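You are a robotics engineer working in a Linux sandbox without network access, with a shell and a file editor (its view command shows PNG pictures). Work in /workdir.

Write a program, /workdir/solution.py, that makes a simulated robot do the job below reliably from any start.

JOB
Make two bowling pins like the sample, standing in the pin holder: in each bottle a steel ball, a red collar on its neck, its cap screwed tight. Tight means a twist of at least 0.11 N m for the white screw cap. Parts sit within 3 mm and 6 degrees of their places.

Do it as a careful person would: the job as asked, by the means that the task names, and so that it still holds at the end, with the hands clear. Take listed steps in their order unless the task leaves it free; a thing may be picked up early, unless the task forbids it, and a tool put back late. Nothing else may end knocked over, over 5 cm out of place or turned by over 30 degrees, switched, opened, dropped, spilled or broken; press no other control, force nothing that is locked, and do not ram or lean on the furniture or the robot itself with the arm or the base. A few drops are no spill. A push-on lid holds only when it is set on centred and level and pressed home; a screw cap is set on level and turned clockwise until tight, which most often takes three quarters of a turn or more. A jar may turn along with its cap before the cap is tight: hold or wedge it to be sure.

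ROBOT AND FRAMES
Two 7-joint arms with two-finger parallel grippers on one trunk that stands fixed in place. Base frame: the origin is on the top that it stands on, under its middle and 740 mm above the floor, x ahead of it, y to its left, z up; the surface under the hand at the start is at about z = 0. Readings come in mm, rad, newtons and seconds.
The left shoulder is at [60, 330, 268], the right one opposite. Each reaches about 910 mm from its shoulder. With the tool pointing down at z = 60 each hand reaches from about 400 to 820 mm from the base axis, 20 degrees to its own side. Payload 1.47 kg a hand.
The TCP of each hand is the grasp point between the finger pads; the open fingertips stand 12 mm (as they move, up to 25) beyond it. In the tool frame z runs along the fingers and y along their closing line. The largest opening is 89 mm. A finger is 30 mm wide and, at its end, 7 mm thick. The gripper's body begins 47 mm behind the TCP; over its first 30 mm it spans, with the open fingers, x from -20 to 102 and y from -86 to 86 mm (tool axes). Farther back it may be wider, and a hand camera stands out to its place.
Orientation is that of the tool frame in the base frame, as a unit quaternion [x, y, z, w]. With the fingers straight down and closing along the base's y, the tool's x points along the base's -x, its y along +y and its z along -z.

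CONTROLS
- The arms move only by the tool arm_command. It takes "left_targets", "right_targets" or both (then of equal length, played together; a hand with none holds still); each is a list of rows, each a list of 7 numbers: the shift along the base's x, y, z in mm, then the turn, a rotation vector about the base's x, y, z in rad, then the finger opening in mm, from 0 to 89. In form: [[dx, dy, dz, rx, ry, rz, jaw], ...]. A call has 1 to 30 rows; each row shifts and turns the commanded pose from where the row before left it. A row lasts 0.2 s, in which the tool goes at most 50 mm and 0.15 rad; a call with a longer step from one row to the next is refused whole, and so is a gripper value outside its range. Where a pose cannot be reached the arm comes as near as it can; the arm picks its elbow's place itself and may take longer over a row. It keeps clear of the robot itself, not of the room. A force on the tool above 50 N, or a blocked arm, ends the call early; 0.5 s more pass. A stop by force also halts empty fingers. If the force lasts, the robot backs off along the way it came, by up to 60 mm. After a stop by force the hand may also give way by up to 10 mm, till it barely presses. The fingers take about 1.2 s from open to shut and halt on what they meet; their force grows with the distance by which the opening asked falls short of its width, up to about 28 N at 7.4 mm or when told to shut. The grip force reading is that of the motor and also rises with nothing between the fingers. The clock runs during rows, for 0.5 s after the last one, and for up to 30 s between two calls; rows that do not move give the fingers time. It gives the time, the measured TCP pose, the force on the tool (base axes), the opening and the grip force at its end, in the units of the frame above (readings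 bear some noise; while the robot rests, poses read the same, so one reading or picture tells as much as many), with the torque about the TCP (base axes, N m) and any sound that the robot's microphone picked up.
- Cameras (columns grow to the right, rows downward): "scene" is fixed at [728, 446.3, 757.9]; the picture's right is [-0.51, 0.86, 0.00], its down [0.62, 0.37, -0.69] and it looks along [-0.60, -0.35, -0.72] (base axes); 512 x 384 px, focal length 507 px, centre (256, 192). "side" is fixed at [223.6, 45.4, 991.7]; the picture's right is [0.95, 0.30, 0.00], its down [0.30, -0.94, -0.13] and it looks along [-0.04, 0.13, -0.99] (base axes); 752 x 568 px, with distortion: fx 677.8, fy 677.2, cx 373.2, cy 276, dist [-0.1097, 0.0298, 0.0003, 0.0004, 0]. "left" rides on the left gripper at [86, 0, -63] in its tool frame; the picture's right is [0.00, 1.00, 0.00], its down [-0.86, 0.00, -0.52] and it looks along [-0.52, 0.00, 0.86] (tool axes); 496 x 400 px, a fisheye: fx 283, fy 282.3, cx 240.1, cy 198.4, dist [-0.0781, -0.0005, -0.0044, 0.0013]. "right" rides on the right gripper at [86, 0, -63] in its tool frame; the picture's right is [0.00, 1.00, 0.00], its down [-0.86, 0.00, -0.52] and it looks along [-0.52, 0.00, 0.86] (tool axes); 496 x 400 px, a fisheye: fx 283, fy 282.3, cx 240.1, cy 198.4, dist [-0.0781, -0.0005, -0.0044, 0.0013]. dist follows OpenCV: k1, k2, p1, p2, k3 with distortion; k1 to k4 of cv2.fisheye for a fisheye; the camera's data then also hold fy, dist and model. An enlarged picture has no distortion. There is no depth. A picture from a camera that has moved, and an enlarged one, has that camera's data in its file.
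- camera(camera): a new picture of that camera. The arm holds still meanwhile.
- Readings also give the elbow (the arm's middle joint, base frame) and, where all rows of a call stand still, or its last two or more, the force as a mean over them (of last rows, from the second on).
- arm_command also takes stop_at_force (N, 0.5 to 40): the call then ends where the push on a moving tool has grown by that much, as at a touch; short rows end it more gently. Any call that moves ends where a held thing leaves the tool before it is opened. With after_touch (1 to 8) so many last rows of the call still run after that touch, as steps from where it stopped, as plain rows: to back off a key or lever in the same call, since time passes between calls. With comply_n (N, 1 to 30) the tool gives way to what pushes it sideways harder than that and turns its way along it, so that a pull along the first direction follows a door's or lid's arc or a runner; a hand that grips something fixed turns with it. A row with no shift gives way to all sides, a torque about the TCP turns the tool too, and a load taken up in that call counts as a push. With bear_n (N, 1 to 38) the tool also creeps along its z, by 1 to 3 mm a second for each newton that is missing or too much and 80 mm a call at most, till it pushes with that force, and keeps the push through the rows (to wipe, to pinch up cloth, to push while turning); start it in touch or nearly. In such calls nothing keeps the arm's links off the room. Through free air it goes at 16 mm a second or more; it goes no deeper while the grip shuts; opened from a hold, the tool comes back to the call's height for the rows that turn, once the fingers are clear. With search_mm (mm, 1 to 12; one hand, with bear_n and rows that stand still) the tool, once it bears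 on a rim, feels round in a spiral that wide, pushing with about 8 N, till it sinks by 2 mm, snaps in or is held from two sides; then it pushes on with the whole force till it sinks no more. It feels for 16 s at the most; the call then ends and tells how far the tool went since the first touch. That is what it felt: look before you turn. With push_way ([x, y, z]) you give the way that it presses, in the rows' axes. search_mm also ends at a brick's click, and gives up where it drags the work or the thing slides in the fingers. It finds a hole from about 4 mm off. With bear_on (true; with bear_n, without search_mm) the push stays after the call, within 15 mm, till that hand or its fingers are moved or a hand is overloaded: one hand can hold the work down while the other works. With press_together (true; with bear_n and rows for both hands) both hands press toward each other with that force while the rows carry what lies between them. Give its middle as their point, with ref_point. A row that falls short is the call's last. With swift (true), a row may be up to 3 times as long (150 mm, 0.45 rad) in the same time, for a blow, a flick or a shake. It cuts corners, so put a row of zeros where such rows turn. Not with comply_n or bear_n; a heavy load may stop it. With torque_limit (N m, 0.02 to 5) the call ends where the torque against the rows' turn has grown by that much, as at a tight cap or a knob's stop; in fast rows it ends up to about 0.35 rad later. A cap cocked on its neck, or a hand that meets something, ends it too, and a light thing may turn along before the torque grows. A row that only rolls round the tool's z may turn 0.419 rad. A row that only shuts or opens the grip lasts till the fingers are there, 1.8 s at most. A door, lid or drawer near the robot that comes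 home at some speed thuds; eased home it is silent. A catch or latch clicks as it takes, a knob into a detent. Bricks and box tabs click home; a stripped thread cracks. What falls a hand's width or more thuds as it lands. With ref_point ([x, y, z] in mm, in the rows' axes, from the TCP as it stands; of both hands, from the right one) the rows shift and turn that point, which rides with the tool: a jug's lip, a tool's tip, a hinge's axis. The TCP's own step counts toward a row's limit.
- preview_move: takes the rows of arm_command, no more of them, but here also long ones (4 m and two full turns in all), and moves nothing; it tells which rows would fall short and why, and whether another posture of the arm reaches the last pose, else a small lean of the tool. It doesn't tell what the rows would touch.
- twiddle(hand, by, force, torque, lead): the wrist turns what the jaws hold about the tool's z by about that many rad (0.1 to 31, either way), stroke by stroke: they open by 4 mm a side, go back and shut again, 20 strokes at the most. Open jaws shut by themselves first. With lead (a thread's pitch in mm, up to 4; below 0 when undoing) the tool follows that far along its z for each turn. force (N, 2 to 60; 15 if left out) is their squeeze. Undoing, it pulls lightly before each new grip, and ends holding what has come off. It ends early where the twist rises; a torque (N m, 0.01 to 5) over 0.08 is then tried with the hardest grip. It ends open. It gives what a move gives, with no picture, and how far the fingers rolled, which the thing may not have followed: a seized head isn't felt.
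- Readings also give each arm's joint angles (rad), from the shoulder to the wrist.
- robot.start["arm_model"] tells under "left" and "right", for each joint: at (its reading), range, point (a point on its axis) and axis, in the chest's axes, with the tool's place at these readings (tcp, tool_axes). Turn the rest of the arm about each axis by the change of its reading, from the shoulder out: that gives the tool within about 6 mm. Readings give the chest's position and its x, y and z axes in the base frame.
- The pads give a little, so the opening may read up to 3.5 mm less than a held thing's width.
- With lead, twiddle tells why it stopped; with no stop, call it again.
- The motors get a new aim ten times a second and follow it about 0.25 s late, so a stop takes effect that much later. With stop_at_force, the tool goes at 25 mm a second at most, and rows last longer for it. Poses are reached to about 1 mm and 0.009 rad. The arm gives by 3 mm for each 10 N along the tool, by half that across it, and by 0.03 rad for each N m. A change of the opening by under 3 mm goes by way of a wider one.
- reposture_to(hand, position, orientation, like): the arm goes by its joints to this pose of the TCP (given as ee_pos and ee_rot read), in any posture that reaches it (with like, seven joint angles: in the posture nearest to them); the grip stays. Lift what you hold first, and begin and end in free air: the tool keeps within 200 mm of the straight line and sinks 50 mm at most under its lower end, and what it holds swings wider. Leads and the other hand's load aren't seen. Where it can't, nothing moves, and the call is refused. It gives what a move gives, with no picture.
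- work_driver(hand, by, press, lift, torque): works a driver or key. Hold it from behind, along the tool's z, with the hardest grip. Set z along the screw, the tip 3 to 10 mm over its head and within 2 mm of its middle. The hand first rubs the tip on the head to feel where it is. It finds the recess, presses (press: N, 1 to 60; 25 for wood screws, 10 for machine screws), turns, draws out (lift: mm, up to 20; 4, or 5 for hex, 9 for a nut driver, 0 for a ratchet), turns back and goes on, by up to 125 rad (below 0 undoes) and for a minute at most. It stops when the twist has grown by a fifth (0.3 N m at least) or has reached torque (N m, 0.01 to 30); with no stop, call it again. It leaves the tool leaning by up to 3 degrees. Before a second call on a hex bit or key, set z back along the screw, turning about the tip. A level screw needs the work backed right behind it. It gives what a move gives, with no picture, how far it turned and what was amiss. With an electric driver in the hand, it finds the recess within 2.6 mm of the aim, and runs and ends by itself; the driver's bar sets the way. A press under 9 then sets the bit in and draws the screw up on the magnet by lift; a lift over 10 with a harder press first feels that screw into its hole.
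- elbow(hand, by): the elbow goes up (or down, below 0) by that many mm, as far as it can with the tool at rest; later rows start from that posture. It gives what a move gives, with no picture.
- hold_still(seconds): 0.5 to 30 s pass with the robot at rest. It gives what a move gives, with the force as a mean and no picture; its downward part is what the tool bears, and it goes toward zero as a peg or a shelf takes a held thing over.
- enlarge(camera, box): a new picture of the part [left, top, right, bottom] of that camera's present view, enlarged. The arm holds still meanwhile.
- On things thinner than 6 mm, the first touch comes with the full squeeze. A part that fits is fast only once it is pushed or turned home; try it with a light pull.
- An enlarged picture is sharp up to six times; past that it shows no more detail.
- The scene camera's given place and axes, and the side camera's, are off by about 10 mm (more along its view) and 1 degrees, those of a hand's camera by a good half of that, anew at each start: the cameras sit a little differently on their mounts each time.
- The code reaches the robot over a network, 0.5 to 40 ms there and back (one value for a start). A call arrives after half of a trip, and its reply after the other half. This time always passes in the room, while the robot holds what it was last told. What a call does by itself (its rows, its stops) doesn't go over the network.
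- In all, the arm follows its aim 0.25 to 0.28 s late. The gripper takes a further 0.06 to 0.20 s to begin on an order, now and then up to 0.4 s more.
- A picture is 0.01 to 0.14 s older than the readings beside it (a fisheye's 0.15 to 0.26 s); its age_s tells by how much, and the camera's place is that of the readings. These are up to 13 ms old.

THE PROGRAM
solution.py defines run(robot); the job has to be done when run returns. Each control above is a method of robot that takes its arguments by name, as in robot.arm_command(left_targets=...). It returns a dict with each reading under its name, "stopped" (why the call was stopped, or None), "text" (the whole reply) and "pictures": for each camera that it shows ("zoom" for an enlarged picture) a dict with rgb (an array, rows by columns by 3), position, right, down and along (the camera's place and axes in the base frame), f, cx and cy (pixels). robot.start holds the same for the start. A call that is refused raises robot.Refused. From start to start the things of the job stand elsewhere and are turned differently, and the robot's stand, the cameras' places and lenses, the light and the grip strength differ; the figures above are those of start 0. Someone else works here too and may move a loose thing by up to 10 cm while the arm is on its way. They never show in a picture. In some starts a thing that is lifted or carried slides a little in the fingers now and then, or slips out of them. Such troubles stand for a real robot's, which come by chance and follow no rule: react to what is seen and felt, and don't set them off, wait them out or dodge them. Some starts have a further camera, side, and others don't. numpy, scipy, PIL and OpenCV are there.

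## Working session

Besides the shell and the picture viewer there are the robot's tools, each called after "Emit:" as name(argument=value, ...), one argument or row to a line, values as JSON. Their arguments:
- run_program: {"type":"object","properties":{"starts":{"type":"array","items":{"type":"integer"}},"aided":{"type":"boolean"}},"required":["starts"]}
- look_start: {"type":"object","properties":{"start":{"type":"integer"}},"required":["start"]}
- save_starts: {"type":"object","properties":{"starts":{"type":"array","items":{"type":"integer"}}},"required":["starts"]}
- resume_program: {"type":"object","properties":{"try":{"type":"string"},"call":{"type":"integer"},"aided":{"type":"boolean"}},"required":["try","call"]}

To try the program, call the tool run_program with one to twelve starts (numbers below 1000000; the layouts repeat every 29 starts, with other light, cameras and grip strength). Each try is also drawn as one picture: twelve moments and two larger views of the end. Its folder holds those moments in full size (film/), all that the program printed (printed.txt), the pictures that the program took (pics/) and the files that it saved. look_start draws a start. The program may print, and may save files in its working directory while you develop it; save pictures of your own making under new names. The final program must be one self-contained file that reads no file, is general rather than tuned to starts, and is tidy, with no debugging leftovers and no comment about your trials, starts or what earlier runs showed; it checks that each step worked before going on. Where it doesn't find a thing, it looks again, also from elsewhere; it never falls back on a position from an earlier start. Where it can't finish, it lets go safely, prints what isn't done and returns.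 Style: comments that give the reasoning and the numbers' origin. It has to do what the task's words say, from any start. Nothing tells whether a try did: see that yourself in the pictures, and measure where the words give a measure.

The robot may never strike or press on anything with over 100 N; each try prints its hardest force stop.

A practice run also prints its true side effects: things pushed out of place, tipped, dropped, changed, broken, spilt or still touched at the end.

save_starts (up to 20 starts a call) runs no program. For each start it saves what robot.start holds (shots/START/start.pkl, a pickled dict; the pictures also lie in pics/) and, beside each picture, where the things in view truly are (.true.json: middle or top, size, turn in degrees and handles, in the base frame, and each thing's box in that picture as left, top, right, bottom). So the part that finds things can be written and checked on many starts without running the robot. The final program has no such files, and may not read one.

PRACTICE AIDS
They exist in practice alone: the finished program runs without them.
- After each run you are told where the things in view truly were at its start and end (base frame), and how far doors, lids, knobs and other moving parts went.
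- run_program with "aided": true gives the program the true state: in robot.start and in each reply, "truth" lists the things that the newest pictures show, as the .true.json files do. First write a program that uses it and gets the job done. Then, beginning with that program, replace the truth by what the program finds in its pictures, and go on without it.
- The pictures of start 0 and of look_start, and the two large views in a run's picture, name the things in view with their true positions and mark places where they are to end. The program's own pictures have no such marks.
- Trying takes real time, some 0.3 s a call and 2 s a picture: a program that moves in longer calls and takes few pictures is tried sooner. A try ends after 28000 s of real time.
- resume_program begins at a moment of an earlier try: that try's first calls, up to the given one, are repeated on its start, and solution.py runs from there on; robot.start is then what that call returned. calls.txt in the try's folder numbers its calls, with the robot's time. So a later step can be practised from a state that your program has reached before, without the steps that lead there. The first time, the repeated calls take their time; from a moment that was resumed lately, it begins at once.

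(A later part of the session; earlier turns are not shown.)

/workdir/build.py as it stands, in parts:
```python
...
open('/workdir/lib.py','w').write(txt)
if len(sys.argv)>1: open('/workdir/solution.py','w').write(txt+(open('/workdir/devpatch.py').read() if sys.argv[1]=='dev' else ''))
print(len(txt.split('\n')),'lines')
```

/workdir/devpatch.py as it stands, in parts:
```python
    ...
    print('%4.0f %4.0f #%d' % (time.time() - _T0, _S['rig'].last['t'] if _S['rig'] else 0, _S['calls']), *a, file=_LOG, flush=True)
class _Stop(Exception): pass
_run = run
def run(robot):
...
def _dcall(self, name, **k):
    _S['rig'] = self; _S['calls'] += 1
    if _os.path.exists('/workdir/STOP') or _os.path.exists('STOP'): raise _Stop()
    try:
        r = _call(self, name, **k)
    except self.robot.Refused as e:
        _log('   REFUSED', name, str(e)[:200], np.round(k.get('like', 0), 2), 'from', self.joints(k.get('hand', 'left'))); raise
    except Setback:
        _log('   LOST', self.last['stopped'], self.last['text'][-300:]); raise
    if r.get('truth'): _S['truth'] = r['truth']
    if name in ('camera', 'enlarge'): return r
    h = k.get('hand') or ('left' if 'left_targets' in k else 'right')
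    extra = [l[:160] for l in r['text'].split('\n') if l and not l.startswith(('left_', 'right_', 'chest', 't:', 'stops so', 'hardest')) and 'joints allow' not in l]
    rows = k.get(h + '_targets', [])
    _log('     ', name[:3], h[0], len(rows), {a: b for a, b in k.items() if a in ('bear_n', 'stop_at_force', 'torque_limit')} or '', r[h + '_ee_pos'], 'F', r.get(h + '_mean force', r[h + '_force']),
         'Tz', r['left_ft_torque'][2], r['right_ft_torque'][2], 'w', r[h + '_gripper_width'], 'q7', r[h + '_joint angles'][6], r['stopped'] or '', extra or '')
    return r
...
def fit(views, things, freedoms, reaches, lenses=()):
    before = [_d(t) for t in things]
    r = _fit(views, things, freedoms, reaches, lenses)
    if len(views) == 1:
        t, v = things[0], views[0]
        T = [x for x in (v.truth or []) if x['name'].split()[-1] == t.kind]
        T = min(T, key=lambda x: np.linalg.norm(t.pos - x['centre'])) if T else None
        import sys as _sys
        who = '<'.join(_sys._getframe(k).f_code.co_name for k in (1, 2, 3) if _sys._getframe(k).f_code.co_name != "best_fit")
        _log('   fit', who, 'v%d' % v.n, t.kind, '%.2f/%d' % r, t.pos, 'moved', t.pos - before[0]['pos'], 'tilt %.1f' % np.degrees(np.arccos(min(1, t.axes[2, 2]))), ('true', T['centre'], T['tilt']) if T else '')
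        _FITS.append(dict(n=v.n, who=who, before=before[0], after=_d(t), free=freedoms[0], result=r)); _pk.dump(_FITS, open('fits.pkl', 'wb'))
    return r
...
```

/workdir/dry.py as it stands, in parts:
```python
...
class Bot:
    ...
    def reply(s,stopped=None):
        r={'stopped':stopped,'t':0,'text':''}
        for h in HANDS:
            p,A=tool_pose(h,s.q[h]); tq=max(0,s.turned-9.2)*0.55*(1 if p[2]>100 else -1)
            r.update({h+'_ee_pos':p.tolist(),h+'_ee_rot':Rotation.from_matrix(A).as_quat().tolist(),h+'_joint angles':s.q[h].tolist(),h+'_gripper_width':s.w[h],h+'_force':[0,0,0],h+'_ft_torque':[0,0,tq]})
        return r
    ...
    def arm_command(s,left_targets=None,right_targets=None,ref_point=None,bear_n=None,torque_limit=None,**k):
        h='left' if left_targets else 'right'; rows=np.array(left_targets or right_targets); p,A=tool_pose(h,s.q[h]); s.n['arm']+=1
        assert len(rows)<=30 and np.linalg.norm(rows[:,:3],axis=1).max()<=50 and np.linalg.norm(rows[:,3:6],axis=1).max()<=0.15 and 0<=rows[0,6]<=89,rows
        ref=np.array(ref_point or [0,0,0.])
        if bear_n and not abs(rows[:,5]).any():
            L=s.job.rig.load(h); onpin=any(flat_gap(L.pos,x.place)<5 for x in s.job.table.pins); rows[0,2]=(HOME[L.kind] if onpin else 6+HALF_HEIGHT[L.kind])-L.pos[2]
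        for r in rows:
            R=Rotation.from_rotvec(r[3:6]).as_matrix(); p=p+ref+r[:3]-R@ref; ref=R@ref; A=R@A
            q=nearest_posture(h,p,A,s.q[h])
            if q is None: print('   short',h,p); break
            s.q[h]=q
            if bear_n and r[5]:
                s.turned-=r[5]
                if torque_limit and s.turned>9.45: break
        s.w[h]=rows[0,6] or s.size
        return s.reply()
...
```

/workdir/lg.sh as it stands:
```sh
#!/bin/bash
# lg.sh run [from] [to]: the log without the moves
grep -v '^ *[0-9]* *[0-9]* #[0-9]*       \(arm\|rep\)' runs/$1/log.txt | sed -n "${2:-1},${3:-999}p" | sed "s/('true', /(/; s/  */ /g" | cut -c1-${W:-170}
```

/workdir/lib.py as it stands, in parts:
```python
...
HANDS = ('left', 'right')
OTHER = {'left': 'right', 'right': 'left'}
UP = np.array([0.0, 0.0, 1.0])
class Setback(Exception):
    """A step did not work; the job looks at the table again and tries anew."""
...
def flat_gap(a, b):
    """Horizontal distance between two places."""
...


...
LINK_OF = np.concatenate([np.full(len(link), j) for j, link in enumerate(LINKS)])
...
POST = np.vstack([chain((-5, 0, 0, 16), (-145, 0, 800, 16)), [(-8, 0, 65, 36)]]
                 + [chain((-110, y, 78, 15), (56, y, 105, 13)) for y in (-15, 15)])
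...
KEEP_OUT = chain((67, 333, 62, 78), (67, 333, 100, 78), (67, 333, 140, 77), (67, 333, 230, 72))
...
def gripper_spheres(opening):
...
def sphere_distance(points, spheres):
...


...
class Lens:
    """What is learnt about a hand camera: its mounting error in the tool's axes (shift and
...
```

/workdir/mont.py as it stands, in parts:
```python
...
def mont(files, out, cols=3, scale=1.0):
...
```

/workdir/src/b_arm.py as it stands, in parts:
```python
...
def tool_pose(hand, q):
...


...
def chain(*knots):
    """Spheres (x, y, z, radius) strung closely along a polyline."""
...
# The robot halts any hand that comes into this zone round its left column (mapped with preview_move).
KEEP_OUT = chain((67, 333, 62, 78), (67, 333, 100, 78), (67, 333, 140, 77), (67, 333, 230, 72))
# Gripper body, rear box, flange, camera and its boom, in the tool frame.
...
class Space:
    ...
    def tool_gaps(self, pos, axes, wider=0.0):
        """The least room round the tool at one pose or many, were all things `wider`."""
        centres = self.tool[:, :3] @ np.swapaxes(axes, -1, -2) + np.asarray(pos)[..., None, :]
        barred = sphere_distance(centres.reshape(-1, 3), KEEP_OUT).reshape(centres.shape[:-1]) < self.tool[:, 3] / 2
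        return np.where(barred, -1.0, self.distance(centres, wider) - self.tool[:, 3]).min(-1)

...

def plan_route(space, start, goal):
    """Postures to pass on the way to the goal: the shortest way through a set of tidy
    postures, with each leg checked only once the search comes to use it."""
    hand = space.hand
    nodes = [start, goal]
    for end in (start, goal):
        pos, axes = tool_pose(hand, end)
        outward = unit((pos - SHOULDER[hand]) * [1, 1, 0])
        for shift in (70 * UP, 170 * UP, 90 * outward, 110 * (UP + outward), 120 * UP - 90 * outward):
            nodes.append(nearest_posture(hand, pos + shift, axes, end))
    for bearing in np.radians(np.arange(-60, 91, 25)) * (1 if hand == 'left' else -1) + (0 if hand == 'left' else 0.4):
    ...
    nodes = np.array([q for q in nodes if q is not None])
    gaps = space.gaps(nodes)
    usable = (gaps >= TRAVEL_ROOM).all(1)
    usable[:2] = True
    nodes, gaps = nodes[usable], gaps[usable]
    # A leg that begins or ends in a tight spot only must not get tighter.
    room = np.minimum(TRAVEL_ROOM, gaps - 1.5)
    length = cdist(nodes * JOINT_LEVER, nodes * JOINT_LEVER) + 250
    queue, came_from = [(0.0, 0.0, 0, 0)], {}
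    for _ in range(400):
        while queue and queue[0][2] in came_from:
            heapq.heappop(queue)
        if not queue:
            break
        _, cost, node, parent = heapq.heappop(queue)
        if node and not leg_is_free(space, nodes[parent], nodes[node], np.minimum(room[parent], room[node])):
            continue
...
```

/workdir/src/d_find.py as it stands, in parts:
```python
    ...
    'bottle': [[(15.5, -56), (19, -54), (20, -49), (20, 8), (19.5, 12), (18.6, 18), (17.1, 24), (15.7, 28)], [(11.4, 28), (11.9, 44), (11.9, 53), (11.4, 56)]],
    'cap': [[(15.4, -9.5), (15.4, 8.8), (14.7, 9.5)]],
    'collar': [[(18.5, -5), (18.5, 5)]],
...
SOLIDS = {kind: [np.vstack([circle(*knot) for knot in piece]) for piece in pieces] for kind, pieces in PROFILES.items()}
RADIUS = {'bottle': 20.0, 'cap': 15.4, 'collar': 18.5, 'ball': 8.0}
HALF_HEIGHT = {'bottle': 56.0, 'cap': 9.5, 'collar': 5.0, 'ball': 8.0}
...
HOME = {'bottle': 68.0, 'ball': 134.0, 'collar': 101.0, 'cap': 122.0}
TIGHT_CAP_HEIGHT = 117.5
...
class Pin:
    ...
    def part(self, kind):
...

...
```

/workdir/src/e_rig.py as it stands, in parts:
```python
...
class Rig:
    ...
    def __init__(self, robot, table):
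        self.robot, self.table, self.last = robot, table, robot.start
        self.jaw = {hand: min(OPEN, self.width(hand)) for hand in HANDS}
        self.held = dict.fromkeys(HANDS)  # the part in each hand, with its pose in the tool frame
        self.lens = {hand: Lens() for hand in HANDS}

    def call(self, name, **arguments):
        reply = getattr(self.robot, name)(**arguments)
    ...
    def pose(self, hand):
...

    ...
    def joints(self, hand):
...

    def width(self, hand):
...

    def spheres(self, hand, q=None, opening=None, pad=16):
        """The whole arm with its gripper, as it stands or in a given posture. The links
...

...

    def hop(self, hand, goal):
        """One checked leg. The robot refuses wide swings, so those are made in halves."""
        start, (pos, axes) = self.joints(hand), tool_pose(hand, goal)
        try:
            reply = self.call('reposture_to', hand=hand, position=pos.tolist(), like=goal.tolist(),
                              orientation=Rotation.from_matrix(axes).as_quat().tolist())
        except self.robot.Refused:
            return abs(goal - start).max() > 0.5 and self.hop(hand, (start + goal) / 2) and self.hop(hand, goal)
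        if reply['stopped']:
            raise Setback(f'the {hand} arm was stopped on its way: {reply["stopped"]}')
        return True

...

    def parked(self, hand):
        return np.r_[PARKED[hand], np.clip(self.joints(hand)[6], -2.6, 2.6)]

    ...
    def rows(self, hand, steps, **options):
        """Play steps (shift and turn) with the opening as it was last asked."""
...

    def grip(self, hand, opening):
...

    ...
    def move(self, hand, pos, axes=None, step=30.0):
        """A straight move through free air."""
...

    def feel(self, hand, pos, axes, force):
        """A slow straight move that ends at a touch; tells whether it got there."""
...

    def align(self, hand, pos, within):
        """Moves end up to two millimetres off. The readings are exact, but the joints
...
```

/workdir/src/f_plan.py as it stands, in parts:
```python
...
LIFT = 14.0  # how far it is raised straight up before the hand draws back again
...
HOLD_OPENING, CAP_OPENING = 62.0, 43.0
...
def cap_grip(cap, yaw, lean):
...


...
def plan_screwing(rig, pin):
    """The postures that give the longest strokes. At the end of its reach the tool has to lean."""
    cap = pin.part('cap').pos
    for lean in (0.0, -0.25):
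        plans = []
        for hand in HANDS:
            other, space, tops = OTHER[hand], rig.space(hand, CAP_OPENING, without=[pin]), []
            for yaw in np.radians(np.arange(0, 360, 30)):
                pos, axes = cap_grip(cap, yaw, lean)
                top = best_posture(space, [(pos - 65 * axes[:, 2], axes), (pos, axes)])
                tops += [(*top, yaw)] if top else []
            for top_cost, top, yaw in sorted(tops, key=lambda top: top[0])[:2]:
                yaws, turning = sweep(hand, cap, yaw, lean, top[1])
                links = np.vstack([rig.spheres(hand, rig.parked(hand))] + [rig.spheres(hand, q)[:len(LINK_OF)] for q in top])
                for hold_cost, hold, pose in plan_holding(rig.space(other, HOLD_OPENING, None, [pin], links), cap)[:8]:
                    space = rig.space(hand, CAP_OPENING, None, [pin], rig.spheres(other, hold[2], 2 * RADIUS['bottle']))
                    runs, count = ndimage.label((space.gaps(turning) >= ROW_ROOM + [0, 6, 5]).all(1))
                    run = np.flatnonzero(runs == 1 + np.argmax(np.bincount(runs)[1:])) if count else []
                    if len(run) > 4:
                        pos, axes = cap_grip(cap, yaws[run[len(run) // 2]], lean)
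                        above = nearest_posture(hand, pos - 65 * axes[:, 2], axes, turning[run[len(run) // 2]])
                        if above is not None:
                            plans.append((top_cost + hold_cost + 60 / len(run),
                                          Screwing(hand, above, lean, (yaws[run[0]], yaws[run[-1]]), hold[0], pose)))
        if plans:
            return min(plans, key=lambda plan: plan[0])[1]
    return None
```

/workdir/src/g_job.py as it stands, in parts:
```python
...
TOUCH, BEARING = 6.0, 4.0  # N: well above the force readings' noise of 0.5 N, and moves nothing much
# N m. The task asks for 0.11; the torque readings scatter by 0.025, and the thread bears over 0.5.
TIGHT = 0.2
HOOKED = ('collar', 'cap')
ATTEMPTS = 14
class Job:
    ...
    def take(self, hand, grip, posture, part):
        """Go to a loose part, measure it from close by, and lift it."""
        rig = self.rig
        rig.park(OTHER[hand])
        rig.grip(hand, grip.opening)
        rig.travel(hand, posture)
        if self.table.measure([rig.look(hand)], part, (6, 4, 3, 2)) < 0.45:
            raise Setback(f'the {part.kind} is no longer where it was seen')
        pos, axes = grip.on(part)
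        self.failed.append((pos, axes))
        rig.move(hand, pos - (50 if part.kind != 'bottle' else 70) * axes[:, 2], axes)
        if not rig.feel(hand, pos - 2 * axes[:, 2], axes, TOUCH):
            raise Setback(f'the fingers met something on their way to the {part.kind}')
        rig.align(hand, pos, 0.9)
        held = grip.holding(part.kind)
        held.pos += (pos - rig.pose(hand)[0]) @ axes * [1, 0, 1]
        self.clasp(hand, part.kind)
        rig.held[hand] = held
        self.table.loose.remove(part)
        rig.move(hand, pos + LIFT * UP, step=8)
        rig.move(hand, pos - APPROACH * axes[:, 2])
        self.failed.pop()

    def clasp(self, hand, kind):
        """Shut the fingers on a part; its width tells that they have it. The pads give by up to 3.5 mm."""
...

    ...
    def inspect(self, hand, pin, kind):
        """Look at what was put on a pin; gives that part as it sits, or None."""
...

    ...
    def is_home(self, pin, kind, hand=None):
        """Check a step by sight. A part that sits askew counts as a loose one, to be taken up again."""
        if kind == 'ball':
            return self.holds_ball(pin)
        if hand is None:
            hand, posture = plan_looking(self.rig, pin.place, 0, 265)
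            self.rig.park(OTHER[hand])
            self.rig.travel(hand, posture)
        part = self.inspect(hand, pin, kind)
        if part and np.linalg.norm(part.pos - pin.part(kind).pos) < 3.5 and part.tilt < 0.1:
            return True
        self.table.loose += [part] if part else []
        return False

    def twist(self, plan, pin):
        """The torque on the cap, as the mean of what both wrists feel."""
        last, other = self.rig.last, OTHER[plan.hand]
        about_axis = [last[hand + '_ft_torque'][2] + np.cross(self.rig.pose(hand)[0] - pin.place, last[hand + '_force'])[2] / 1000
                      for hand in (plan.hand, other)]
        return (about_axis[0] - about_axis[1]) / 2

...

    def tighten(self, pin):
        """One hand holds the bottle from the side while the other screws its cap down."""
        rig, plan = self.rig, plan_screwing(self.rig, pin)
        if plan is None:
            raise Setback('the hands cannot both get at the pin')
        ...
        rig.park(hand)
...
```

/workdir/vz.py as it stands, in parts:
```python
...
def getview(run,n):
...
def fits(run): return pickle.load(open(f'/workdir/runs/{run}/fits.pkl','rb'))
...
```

```bash
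cd /workdir; n=$(grep -n 'tighten pin' runs/029_start12/log.txt | head -1 | cut -d: -f1); sed -n "$((n+63)),+215p" runs/029_start12/log.txt | awk 'NR%7==1' | sed "s/  */ /g; s/^ *[0-9]* //; s/'//g; s/{bear.*}/B/; s/stopped in.*/TL/" | cut -c1-135; W=140 ./lg.sh 029_start12 | grep -v ' fit ' | grep -A30 'screw' | cut -d' ' -f3- | head -24; grep -n "fell short" -B3 runs/029_start12/log.txt | head -5 | cut -c1-330
```

```text
541 #328 arm r 3 B [220.7, 271.2, 135.9] F [0.6, 0.7, 0.4] Tz 0.06 -0.05 w 30.8 q7 2.463 TL
551 #335 arm r 2 [219.8, 267.9, 136.3] F [-0.4, -0.1, -0.5] Tz 0.01 0.04 w 42.7 q7 0.546 
557 #342 arm r 17 B [220.0, 267.6, 137.5] F [1.0, -0.5, 0.2] Tz 0.1 -0.08 w 30.6 q7 0.675 TL
564 #349 arm r 14 B [220.9, 268.2, 136.8] F [0.6, -0.6, 0.6] Tz 0.16 -0.22 w 30.8 q7 0.948 TL
570 #356 arm r 12 B [221.6, 268.2, 136.5] F [-0.1, 0.4, 1.1] Tz 0.18 -0.16 w 30.5 q7 1.246 TL
576 #363 arm r 10 B [222.0, 268.8, 136.1] F [-0.5, -0.9, 0.6] Tz 0.15 -0.16 w 30.6 q7 1.504 TL
582 #370 arm r 8 B [222.3, 268.9, 135.8] F [-0.2, -0.5, 0.4] Tz 0.15 -0.17 w 30.3 q7 1.787 TL
588 #377 arm r 6 B [222.2, 268.8, 135.2] F [-0.5, 1.1, -0.1] Tz 0.15 -0.13 w 30.7 q7 2.056 TL
594 #384 arm r 4 B [222.1, 270.1, 135.2] F [0.2, -0.1, 0.1] Tz 0.16 -0.16 w 30.7 q7 2.323 TL
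600 #391 arm r 1 [222.2, 270.2, 134.8] F [-0.35, 0.37, -0.1] Tz 0.0 0.02 w 43.0 q7 2.545 
610 #398 arm r 17 B [220.0, 267.4, 136.1] F [-0.6, -0.1, 1.8] Tz 0.18 -0.22 w 30.4 q7 0.634 TL
616 #405 arm r 15 B [220.2, 268.5, 135.8] F [0.5, 1.2, 0.6] Tz 0.17 -0.11 w 30.5 q7 0.887 TL
622 #412 arm r 13 B [221.0, 269.0, 135.4] F [-0.2, 0.5, 0.2] Tz 0.19 -0.17 w 30.6 q7 1.145 TL
628 #419 arm r 11 B [221.2, 269.6, 135.2] F [-0.4, 0.4, 0.9] Tz 0.17 -0.16 w 30.6 q7 1.4 TL
634 #426 arm r 9 B [222.9, 270.4, 135.2] F [0.0, 0.3, 0.2] Tz 0.14 -0.08 w 30.6 q7 1.623 TL
640 #433 arm r 7 B [224.6, 271.5, 135.0] F [-0.7, -0.8, 0.6] Tz 0.12 -0.12 w 30.6 q7 1.857 TL
646 #440 arm r 6 B [226.6, 272.8, 135.2] F [-0.4, 0.0, 1.1] Tz 0.1 -0.05 w 30.5 q7 2.087 TL
652 #447 arm r 4 B [229.7, 273.4, 135.0] F [0.6, 0.5, 0.3] Tz 0.09 -0.08 w 31.0 q7 2.323 TL
658 #454 arm r 1 [231.8, 272.3, 134.6] F [-0.4, 0.08, 0.31] Tz 0.04 -0.02 w 43.1 q7 2.503 
669 #461 arm r 1 [222.3, 266.9, 137.5] F [3.98, -3.54, 1.37] Tz 0.0 -0.02 w 30.9 q7 0.581 [the left upper arm leant on something, up to
676 #468 arm r 12 B [220.6, 269.2, 136.9] F [-0.7, 0.2, 0.5] Tz 0.18 -0.14 w 30.9 q7 1.234 TL
682 #475 arm r 11 B [220.8, 271.4, 136.4] F [-1.3, -0.1, 0.6] Tz 0.1 -0.16 w 30.4 q7 1.464 TL
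688 #482 arm r 9 B [221.4, 272.9, 135.6] F [-2.2, -1.1, 0.9] Tz 0.15 -0.24 w 30.8 q7 1.653 TL
695 #489 arm r 5 B [224.8, 280.9, 136.4] F [-0.4, 7.8, 3.8] Tz 0.1 0.1 w 0.0 q7 2.606 
707 #496 arm r 2 [218.7, 267.3, 135.9] F [-17.5, -14.8, 2.5] Tz -0.18 -0.48 w 42.0 q7 0.555 
712 #499 arm r 15 {stop_at_force: 15} [223.3, 265.6, 142.1] F [-4.6, -5.1, 1.2] Tz -0.11 -0.11 w 14.1 q7 0.51 TL
728 #505 survey -0.45
752 #517 rep l 0 [260.3, 519.8, 290.3] F [0.0, 0.2, -0.1] Tz -0.01 0.02 w 52.0 q7 0.098 
772 #524 rep l 0 [385.0, 272.2, 379.9] F [0.0, 0.6, 1.0] Tz -0.03 0.01 w 52.0 q7 -1.946 
789 #531 arm r 2 [253.5, 260.6, 59.8] F [-0.9, -0.2, 0.5] Tz 0.03 0.03 w 61.6 q7 -2.409 
801 #538 rep l 0 [305.4, 158.4, 229.9] F [1.0, -0.2, 0.1] Tz 0.05 0.03 w 43.4 q7 0.709 
#277 screw ('right', 0.0, (np.float64(1.7887902047863888), np.float64(3.9887902047863903))) pin-1:4
#497 SETBACK in screw the right hand did not get hold of the cap
#497 SETBACK in tighten the right hand did not get hold of the cap
#497 SETBACK in advance the right hand did not get hold of the cap
#497 back_off
#505 survey -0.45
#523 found [] [4, 4] [234.7 308.9 0. ]
#523 advance pin-1:4
#523 tighten pin-1:4
#540 screw ('left', 0.0, (np.float64(1.5887902047863889), np.float64(3.78879020478639))) pin-1:4
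#988 SETBACK in screw the cap did not get tight
#988 SETBACK in tighten the cap did not get tight
#988 SETBACK in advance the cap did not get tight
#988 back_off
#994 survey 0.0
#1013 found [] [4, 4] [234.6 310.8 0. ]
#1013 advance pin-1:4
#1013 tighten pin-1:4
#1026 screw ('right', 0.0, (np.float64(1.465191429188091), np.float64(3.6651914291880923))) pin-1:4
#1152 SETBACK in screw the right hand did not get hold of the cap
#1152 SETBACK in tighten the right hand did not get hold of the cap
#1152 SETBACK in advance the right hand did not get hold of the cap
#1152 END
143- 353  198 #122       arm l 2  [115.7, 413.1, 29.2] F [-0.1, 0.7, 0.3] Tz 0.02 0.0 w 57.0 q7 -2.763  
144- 357  199 #123       arm l 1  [115.6, 413.1, 29.1] F [0.24, 0.3, 0.18] Tz 0.0 0.01 w 36.8 q7 -2.761  
145- 360  200 #124       arm l 3  [116.5, 413.0, 36.3] F [0.2, 0.5, -1.8] Tz 0.0 -0.01 w 36.8 q7 -2.752  ["left hand out of reach, approached as far as the arm can: row 2 (row 2: the arm would meet the robot's body; short by 7.0 mm and 0.0 rad)"]
146: 360  200 #124 SETBACK in take the left hand fell short: out of reach
147: 360  200 #124 SETBACK in advance the left hand fell short: out of reach
```

```bash
cd /workdir; grep -n -B4 'SETBACK in take' runs/029_start0/log.txt | sed "s/  */ /g; s/'//g" | cut -c1-250; grep -h 'take ' runs/029_start0/log.txt | grep -v 'fit\|SETB' | cut -c10-110; grep -c . runs/029_start*/log.txt; grep -h "leant\|lean" runs/029_start12/log.txt | grep -v take | cut -c100-330 | sort | uniq -c | sort -rn | head -4
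```

```text
56- 168 90 #43 rep r 0 [169.1, 251.9, 155.8] F [-0.5, 0.4, 0.7] Tz -0.03 -0.01 w 59.9 q7 2.658 
57- 171 90 #44 fit fit<measure<take v12 bottle 1.00/200 [163.9 275.3 56. ] moved [-0.9 -0.7 0. ] tilt 0.0 (true, [165.0, 276.0, 56.0], 0)
58- 172 91 #45 arm r 2 [167.7, 253.8, 140.6] F [0.7, -0.2, -0.3] Tz -0.02 0.0 w 59.9 q7 2.646 
59- 176 95 #46 arm r 17 {stop_at_force: 6.0} [165.0, 269.3, 81.7] F [0.3, 0.8, 0.1] Tz 0.02 -0.02 w 59.9 q7 2.639 ["right hand out of reach, approached as far as the arm can: row 16 (row 16: the arm would meet the robots body; short by 4.0 mm and 0.0
60: 176 95 #46 SETBACK in take the fingers met something on their way to the bottle
--
83- 257 147 #71 rep r 0 [188.4, 284.7, 155.5] F [0.1, -0.4, 0.4] Tz 0.04 -0.01 w 59.9 q7 0.888 
84- 260 147 #72 fit fit<measure<take v21 bottle 0.93/199 [163.5 274.9 56. ] moved [-1.4 -1. 0. ] tilt 0.0 (true, [165.0, 276.0, 56.0], 0)
85- 261 148 #73 arm r 2 [184.1, 282.4, 140.9] F [0.5, -0.4, 0.4] Tz -0.03 0.01 w 59.9 q7 0.885 
86- 266 151 #74 arm r 17 {stop_at_force: 6.0} [171.4, 277.5, 94.2] F [-0.1, 0.9, 0.7] Tz 0.01 -0.03 w 59.9 q7 0.878 ["right hand out of reach, approached as far as the arm can: row 13 (row 13: the arm would meet the robots body; short by 4.0 mm and 0
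87: 266 151 #74 SETBACK in take the fingers met something on their way to the bottle
--
279- 899 404 #222 arm r 3 [346.4, -54.8, 85.2] F [0.4, 0.2, 0.8] Tz 0.01 -0.01 w 50.7 q7 2.164 
280- 902 407 #223 arm r 12 {stop_at_force: 6.0} [346.4, -56.5, 36.0] F [-0.2, -0.2, -0.6] Tz 0.0 0.03 w 50.7 q7 2.128 
281- 903 408 #224 arm r 2 [347.5, -55.8, 34.9] F [0.1, -0.3, -0.8] Tz 0.02 0.02 w 50.7 q7 2.126 
282- 905 409 #225 arm r 1 [347.5, -55.8, 34.9] F [-0.14, -0.07, -0.01] Tz 0.02 0.0 w 0.1 q7 2.126 
283: 905 409 #225 SETBACK in take the right hand did not get hold of the cap
 #19 take right lean 0 open 60 cost 0.0  ('bottle', [148.0, 149.0, 56.0])
 #40 take right lean 15 open 60 cost 0.7  ('bottle', [165.0, 276.0, 56.0])
 #68 take right lean 15 open 60 cost 0.7  ('bottle', [165.0, 276.0, 56.0])
 #95 take right lean 15 open 60 cost 0.7  ('bottle', [165.0, 276.0, 56.0])
 #127 take left lean 0 open 36 cost 0.0  ('ball', [317.0, 403.0, 14.0])
 #148 take left lean -15 open 36 cost 0.3  ('ball', [283.0, 434.0, 8.0])
 #169 take left lean 0 open 57 cost 0.1  ('collar', [420.0, 132.0, 10.0])
 #193 take right lean 0 open 57 cost 0.0  ('collar', [400.0, 258.0, 11.0])
 #217 take right lean 0 open 51 cost 0.0  ('cap', [347.0, -56.0, 16.0])
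 #248 take left lean 0 open 51 cost 0.0  ('cap', [374.0, -7.0, 16.0])
 #270 take right lean 0 open 51 cost 0.0  ('cap', [297.0, 41.0, 16.0])
runs/029_start0/log.txt:364
runs/029_start12/log.txt:1207
runs/029_start3/log.txt:333
runs/029_start8/log.txt:326
      2 stopped in row 2 (left hand): the arm was blocked (upper arm on something outside); the commanded pose is now the measured one ['the left upper arm leant on something, up to 59 N', 'stopped in row 2 (left hand): the arm was blocked
      2 22  ['the left upper arm leant on something, up to 59 N']
      1 stopped in row 2 (left hand): the arm was blocked (upper arm on something outside); the commanded pose is now the measured one ['the left upper arm leant on something, up to 57 N', 'stopped in row 2 (left hand): the arm was blocked
      1 9, 0.0] Tz 0.14 -0.18 w 30.8 q7 1.634 stopped in row 2 (right hand): the torque grew by the amount asked; the commanded pose is now the measured one ['the left upper arm leant on something, up to 24 N', 'stopped in row 2 (right han
```

```bash
cd /workdir; ls runs/029_start12/film | head -30; grep -n "leant" runs/029_start12/log.txt | cut -c1-60 | awk 'NR<4 || NR%6==0' | head -12; grep -n "leant" runs/029_start12/log.txt | head -1 | cut -c100-400
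```

```text
00_0s.png
01_51s.png
02_101s.png
03_151s.png
04_240s.png
05_337s.png
06_529s.png
07_725s.png
08_901s.png
09_1052s.png
10_1295s.png
11_1436s.png
460:1809  621 #411       arm r 13 {'bear_n': 4.0, 'torque_li
461:1813  622 #412       arm r 13 {'bear_n': 4.0, 'torque_li
462:1818  623 #413       arm r 13 {'bear_n': 4.0, 'torque_li
465:1829  625 #416       arm r 12 {'bear_n': 4.0, 'torque_li
471:1854  631 #422       arm r 10 {'bear_n': 4.0, 'torque_li
477:1877  636 #428       arm r 9 {'bear_n': 4.0, 'torque_lim
483:1906  641 #434       arm r 7 {'bear_n': 4.0, 'torque_lim
489:1931  646 #440       arm r 6 {'bear_n': 4.0, 'torque_lim
495:1958  651 #446       arm r 4 {'bear_n': 4.0, 'torque_lim
501:1983  656 #452       arm r 3 {'bear_n': 4.0, 'torque_lim
511:2033  670 #462       arm r 17 {'bear_n': 4.0, 'torque_li
517:2053  676 #468       arm r 12 {'bear_n': 4.0, 'torque_li
2, 0.2, -0.5] Tz 0.2 -0.16 w 30.6 q7 1.107 stopped in row 2 (right hand): the torque grew by the amount asked; the commanded pose is now the measured one ['the left upper arm leant on something, up to 4 N', 'stopped in row 2 (right hand): the torque grew by the amount asked; the commanded pose is now
```

View /workdir/runs/029_start12/film.png

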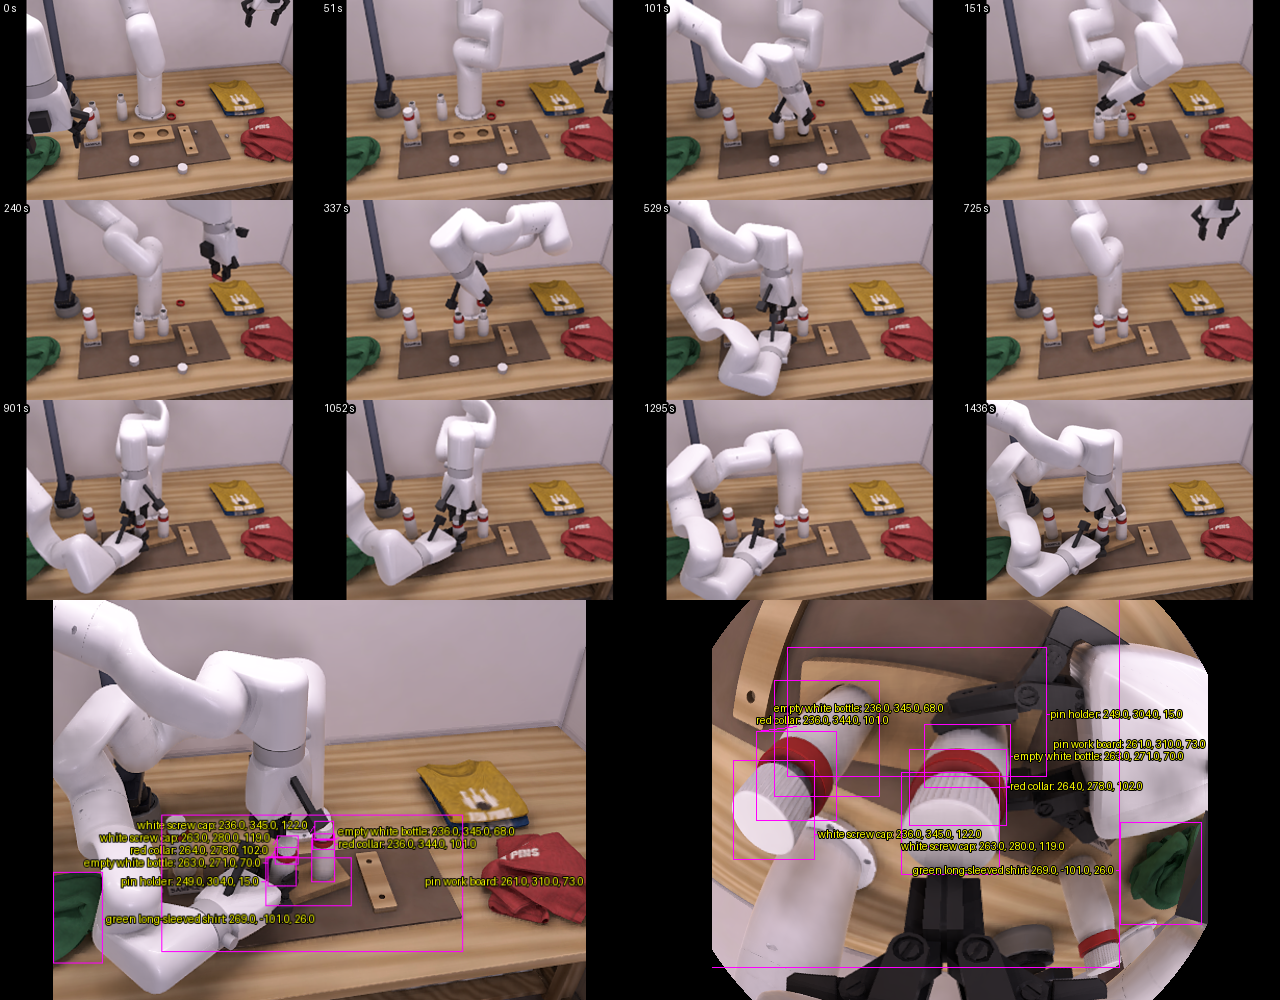

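```bash
cd /workdir; cat > t20.py <<'EOF'
from vz import *
for run,n,p in (('029_start0',12,(165.0, 269.3, 81.7)),('029_start0',21,(171.4, 277.5, 94.2)),('026_start12',54,(124.4,218.4,42))):
    v=getview(run,n); pos,A=v.d['tool']; T=gripper_spheres(60); c=T[:,:3]@A.T+p
    d=sphere_distance(c,KEEP_OUT)-T[:,3]/2; i=d.argmin(); print('yaw',np.degrees(np.arctan2(-A[0,1],A[1,1])),'phi',np.degrees(np.arctan2(p[1]-330,p[0]-60)),d.min(),T[i],c[i])
    R=v.robot[len(POST):]; nl=len(LINK_OF)+len(T); Lf=R[:nl]; Rt=R[nl:].copy(); Rt[:,:3]+=p-pos
    D=cdist(Lf[:,:3],Rt[:,:3])-Lf[:,3:]-Rt[:,3]; i,j=np.unravel_index(D.argmin(),D.shape); print('   arm-arm',D.min(),Lf[i],Rt[j], j>=len(LINK_OF))
# parked elbow drift
for n in range(9,31):
    v=getview('029_start8',n); R=v.robot[len(POST):]; nl=len(R)//2; k=np.flatnonzero(LINK_OF==0)[-1]; e=np.flatnonzero(LINK_OF==3)[0]
    print(n,v.d['hand'][0],R[k,:3].round(),R[e,:3].round(),R[nl+e,:3].round(),end=' | ' if n%2 else '\n')
EOF
python3 t20.py
```

```text
yaw 99.88216338752298 phi -30.032002353939713 3.0245644420447206 [-11.5   33.5   17.33   3.5 ] [129.36 278.88  67.81]
   arm-arm 32.521012631549254 [ 60. 330.  88.  50.] [127.47 272.34  81.16   6.5 ] True
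yaw -160.0068909628449 phi -25.233315064581937 5.550604236219044 [ -9.   -36.5    2.83   6.5 ] [150.06 308.58  93.78]
   arm-arm 36.1091496547792 [ 60. 330.  88.  50.] [145.29 303.59  80.41   3.5 ] True
yaw -0.1284479469085084 phi -60.01243491191302 2.78716609487698 [  0.    68.62 -57.21  10.  ] [139.29 286.89  97.39]
   arm-arm 30.311769398709757 [ 60. 330.   0.  64.] [108.67 249.71  27.43   3.5 ] True
9 r [ 99. 388. 268.] [ 40. 428. 557.] [ 117. -363.  567.] | 10 r [ 99. 388. 268.] [ 40. 428. 557.] [ 169. -260.  545.]
11 r [ 99. 388. 268.] [ 41. 428. 557.] [ 163. -276.  551.] | 12 l [ 33. 266. 268.] [236. 330. 518.] [ -15. -388.  559.]
13 l [ 96. 270. 268.] [286. 472. 417.] [ -15. -388.  559.] | 14 l [ 90. 267. 268.] [314. 460. 378.] [ -15. -388.  559.]
15 l [ 38. 264. 268.] [ 60. 399. 566.] [ -15. -388.  559.] | 16 r [100. 387. 268.] [ 36. 432. 555.] [ 151. -220.  539.]
17 r [101. 387. 268.] [ 36. 432. 555.] [ 159. -277.  552.] | 18 r [101. 387. 268.] [ 36. 432. 555.] [ 169. -172.  506.]
19 r [ 88. 394. 268.] [ 40. 424. 558.] [ 214. -120.  429.] | 20 r [ 88. 394. 268.] [ 40. 424. 558.] [ 161. -248.  545.]
21 r [ 88. 394. 268.] [ 40. 424. 558.] [ 145. -302.  561.] | 22 r [ 89. 394. 268.] [ 40. 424. 558.] [ 245. -222.  486.]
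23 r [ 89. 394. 268.] [ 40. 424. 558.] [ 161. -280.  552.] | 24 r [ 89. 394. 268.] [ 40. 424. 558.] [ 159. -286.  554.]
25 r [ 89. 394. 268.] [ 40. 424. 558.] [ 249. -140.  415.] | 26 r [ 89. 394. 268.] [ 40. 424. 558.] [ 186. -211.  520.]
27 r [ 89. 394. 268.] [ 40. 424. 558.] [ 187. -215.  521.] | 28 r [ 89. 394. 268.] [ 40. 424. 558.] [ 150. -199.  529.]
29 r [ 89. 394. 268.] [ 40. 424. 558.] [ 160. -280.  553.] | 30 r [ 89. 394. 268.] [ 40. 424. 558.] [ 156. -292.  556.]
```

```bash
cd /workdir; cat > ed.py <<'EOF'
def sub(f,a,b,n=1):
    s=open('/workdir/src/'+f).read(); assert s.count(a)>=1,(f,a); assert n==0 or s.count(a)==n,(f,a,s.count(a)); open('/workdir/src/'+f,'w').write(s.replace(a,b))
def between(f,a,b,new):
    s=open('/workdir/src/'+f).read(); i=s.index(a); j=s.index(b,i) if b else len(s); open('/workdir/src/'+f,'w').write(s[:i]+new+s[j:])
EOF
python3 - <<'EOF'
from ed import *
sub('b_arm.py',"KEEP_OUT = chain((67, 333, 62, 78), (67, 333, 100, 78), (67, 333, 140, 77), (67, 333, 230, 72))","KEEP_OUT = np.array([(67, 333, z, 84.0) for z in range(62, 240, 25)])")
sub('b_arm.py',"sphere_distance(centres.reshape(-1, 3), KEEP_OUT).reshape(centres.shape[:-1]) < self.tool[:, 3] / 2","sphere_distance(centres.reshape(-1, 3), KEEP_OUT).reshape(centres.shape[:-1]) < wider + self.tool[:, 3] / 4")
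sub('d_find.py',"'cap': [[(15.4, -9.5), (15.4, 8.8), (14.7, 9.5)]]","'cap': [[(15.7, -9.5), (15.9, -7.7), (15.75, 8.4), (14.7, 9.5)]]")
sub('d_find.py',"'cap': 15.4,","'cap': 15.5,")
sub('g_job.py',"""        rig.move(hand, pos + LIFT * UP, step=8)
""","""        rig.feel(hand, pos + LIFT * UP, None, 15)
""")
between('g_job.py',"    def twist(self","    def tighten(",'''    def twist(self, hand):
        """The torque with which a hand turns a cap clockwise, as the mean of what both wrists feel."""
        return (self.rig.last[OTHER[hand] + '_ft_torque'][2] - self.rig.last[hand + '_ft_torque'][2]) / 2

    def turn(self, hand, pin, angle, step, **options):
        """Turn the tool clockwise about the pin's axis; gives the angle that it really turned by."""
        rig = self.rig
        (pos, axes), count = rig.pose(hand), int(np.ceil(angle / step))
        rig.rows(hand, [[0, 0, 0, 0, 0, -angle / count]] * count + [np.zeros(6)],
                 ref_point=[*map(float, (pin.place - pos)[:2]), 0.0], **options)
        return -Rotation.from_matrix(rig.pose(hand)[1] @ axes.T).as_rotvec()[2]

    def screw(self, plan, pin):
        """Turn the cap clockwise, stroke by stroke, till it is tight."""
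        rig, hand, (last, first), turned = self.rig, plan.hand, plan.yaws, 0.0
        if not rig.feel(hand, *cap_grip(pin.part('cap').pos, (first + last) / 2, plan.lean), TOUCH):
            raise Setback('the fingers met something on their way to the cap')
        while turned < 14:  # the thread takes a turn and a half, and draws the cap down 3.3 mm a turn
            pos, axes = cap_grip(pin.place + max(TIGHT_CAP_HEIGHT, HOME['cap'] - turned / 2) * UP, first, plan.lean)
            rig.grip(hand, CAP_OPENING)
            rig.move(hand, pos, axes)
            rig.align(hand, pos, 0.9)
            self.clasp(hand, 'cap')
            left, seated = first - last, False
            while left > 0.1:
                if seated:  # from here the torque rises by about 0.5 N m a radian, till the pads slip
                    made = self.turn(hand, pin, min(0.3, left), 0.04, torque_limit=0.2)
                else:
                    made = self.turn(hand, pin, left, 0.14, torque_limit=0.1, bear_n=BEARING, push_way=[0, 0, -1])
                if seated and self.twist(hand) > TIGHT:
                    return
                left, turned, seated = left - max(made, 0.2), turned + max(made, 0.2), self.twist(hand) > 0.06
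        raise Setback('the cap did not get tight')

''')
sub('g_job.py',"""# N m. The task asks for 0.11; the torque readings scatter by 0.025, and the thread bears over 0.5.
TIGHT = 0.2
""","""# N m. The task asks for 0.11; the measured twist scatters by 0.018, and weak pads slip at about 0.2.
TIGHT = 0.17
""")
sub('f_plan.py',"""                    if len(run) > 4:
                        pos, axes = cap_grip(cap, yaws[run[len(run) // 2]], lean)
""","""                    if len(run) > 4:
                        run = run[max(0, len(run) // 2 - 7):][:15]  # 2.8 rad at most, which one call can turn
                        pos, axes = cap_grip(cap, yaws[run[[0, -1]]].mean(), lean)
""")
between('g_job.py',"        part = self.inspect(hand, pin, kind)\n        if part and","    def twist",'''        part = self.inspect(hand, pin, kind)
        # A cap that is halfway down has taken the thread, and would bring its bottle along if lifted.
        if part and part.pos[2] < HOME[kind] + (6 if kind == 'cap' else 3):
            return flat_gap(part.pos, pin.place) < 5
        self.table.loose += [part] if part else []
        return False

''')
# refused legs
sub('b_arm.py','''def plan_route(space, start, goal):
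    """Postures to pass on the way to the goal: the shortest way through a set of tidy
    postures, with each leg checked only once the search comes to use it."""''','''def plan_route(space, start, goal, refused):
    """Postures to pass on the way to the goal: the shortest way through a set of tidy postures,
    with each leg checked only once the search comes to use it. `refused` lists legs to avoid."""''')
sub('b_arm.py',"""    queue, came_from = [(0.0""","""    for leg in refused:
        length[np.ix_(*(abs(nodes - end)[:, :6].max(1) < 0.3 for end in leg))] += 5000
    queue, came_from = [(0.0""")
between('e_rig.py',"    def hop(self","    def parked(",'''    def hop(self, hand, goal, halvings=1):
        """One checked leg. The robot refuses wide swings, so those are tried in halves."""
        start, (pos, axes) = self.joints(hand), tool_pose(hand, goal)
        try:
            reply = self.call('reposture_to', hand=hand, position=pos.tolist(), like=goal.tolist(),
                              orientation=Rotation.from_matrix(axes).as_quat().tolist())
        except self.robot.Refused:
            self.refused[hand].append((start, goal))
            return halvings and self.hop(hand, (start + goal) / 2, halvings - 1) and self.hop(hand, goal, halvings - 1)
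        if reply['stopped']:
            raise Setback(f'the {hand} arm was stopped on its way: {reply["stopped"]}')
        return True

    def travel(self, hand, goal):
        """Go to a posture by the joints, along a checked route."""
        for _ in range(5):
            space = self.space(hand, self.width(hand), self.held[hand], other=self.spheres(OTHER[hand]))
            route = plan_route(space, self.joints(hand), goal, self.refused[hand])
            if route is None:
                break
            if all(self.hop(hand, q) for q in route):
                return
        raise Setback(f'no free way for the {hand} arm')

''')
sub('e_rig.py',"""        self.lens = {hand: Lens() for hand in HANDS}
""","""        self.lens = {hand: Lens() for hand in HANDS}
        self.refused = {hand: [] for hand in HANDS}  # legs that the robot would not make
""")
s=open('devpatch.py').read()
s=s.replace("""    if _os.path.exists('/workdir/STOP') or _os.path.exists('STOP'): raise _Stop()""","""    if _os.path.exists('/workdir/STOP') or _os.path.exists('STOP') or _S['calls'] > _MAX: raise _Stop()""")
s=s.replace("""    if r.get('truth'): _S['truth'] = r['truth']
""","""    if r.get('truth'): _S['truth'] = r['truth']
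    if 'left_ee_pos' in r:
        _Q.append(dict(n=_S['calls'], name=name, args=k, truth=r.get('truth'), **{a: b for a, b in r.items() if a not in ('pictures', 'truth')})); _pk.dump(_Q, open('readings.pkl', 'wb'))
""")
s=s.replace("class _Stop(Exception): pass","class _Stop(Exception): pass\n_MAX = 480; _Q = []")
s=s.replace("""'<'.join(_sys._getframe(k).f_code.co_name for k in (1, 2, 3) if _sys._getframe(k).f_code.co_name != "best_fit")""","""'<'.join([n for n in (_sys._getframe(1).f_code.co_name, _sys._getframe(2).f_code.co_name, _sys._getframe(3).f_code.co_name) if n != 'best_fit'][:2])""")
open('devpatch.py','w').write(s)
s=open('dry.py').read()
s=s.replace("*(1 if p[2]>100 else -1)","*(-1 if p[2]>100 else 1)").replace("            if bear_n and r[5]:\n","            if torque_limit and r[5]:\n").replace("s.turned>9.45: break","s.turned>(9.45 if bear_n else 9.8): break")
open('dry.py','w').write(s)
EOF
python3 build.py dev; cat > dryall.sh <<'EOF'
(OMP_NUM_THREADS=1 python3 dry.py ${1:-$(seq 0 2 28)} > /tmp/d0.txt 2>&1 &  OMP_NUM_THREADS=1 python3 dry.py ${2:-$(seq 1 2 28)} > /tmp/d1.txt 2>&1; wait); cat /tmp/d0.txt /tmp/d1.txt | tr '\n' ' ' | sed "s/Both pins are made./ok/g; s/'//g; s/  */ /g; s/{rep: //g; s/, arm: /+/g; s/, pic: [0-9]*}//g" | cut -c1-2500
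EOF
bash dryall.sh "0 12 20 22" "11 28 27 3"
```

```text
1702 lines
0: ok 45+179 24s 12: Setback: no hand can get at the collar Setback: no hand can get at the collar Setback: no hand can get at the collar Setback: no hand can get at the collar Not done for one pin: put the collar in, put the cap in, tighten the cap 88+117 27s 20: aside cap ok 50+192 22s 22: ok 49+182 31s 11: Setback: no hand can get at the ball Setback: no hand can get at the ball Setback: no hand can get at the ball Setback: no hand can get at the ball Not done for one pin: put the ball in, put the collar in, put the cap in, tighten the cap 82+104 25s 28: ok 53+192 21s 27: ok 49+181 21s 3: ok 46+177 36s 
```

```bash
cd /workdir; cat > t21.py <<'EOF'
from vz import *
ims=[]
for run in sys.argv[1:]:
    ns=[]
    for f in fits(run):
        v=getview(run,f['n']) if f['after']['kind']=='bottle' else None
        if v is not None and v.fisheye is None and abs(v.pos[2]-265)<6 and flat_gap(v.pos,f['after']['pos'])<8 and f['n'] not in ns:
            ns.append(f['n']); ims.append(cv2.resize(v.rgb[...,::-1],(248,248),interpolation=cv2.INTER_AREA)); print(run,f['n'],f['result'],end='; ')
mont.mont(ims,'/workdir/v/m.png',6)
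EOF
python3 t21.py 029_start0 029_start12 029_start8 029_start3
```

```text
029_start0 34 (0.7811158798283262, 233); 029_start0 37 (0.6942148760330579, 242); 029_start0 40 (0.6609442060085837, 233); 029_start12 15 (0.6909871244635193, 233); 029_start12 18 (0.7725321888412017, 233); 029_start12 21 (0.6995708154506438, 233); 029_start8 15 (1.0, 243); 029_start3 16 (1.0, 233); 029_start3 19 (0.9462809917355371, 242); 029_start3 22 (0.8969957081545065, 233); 
```

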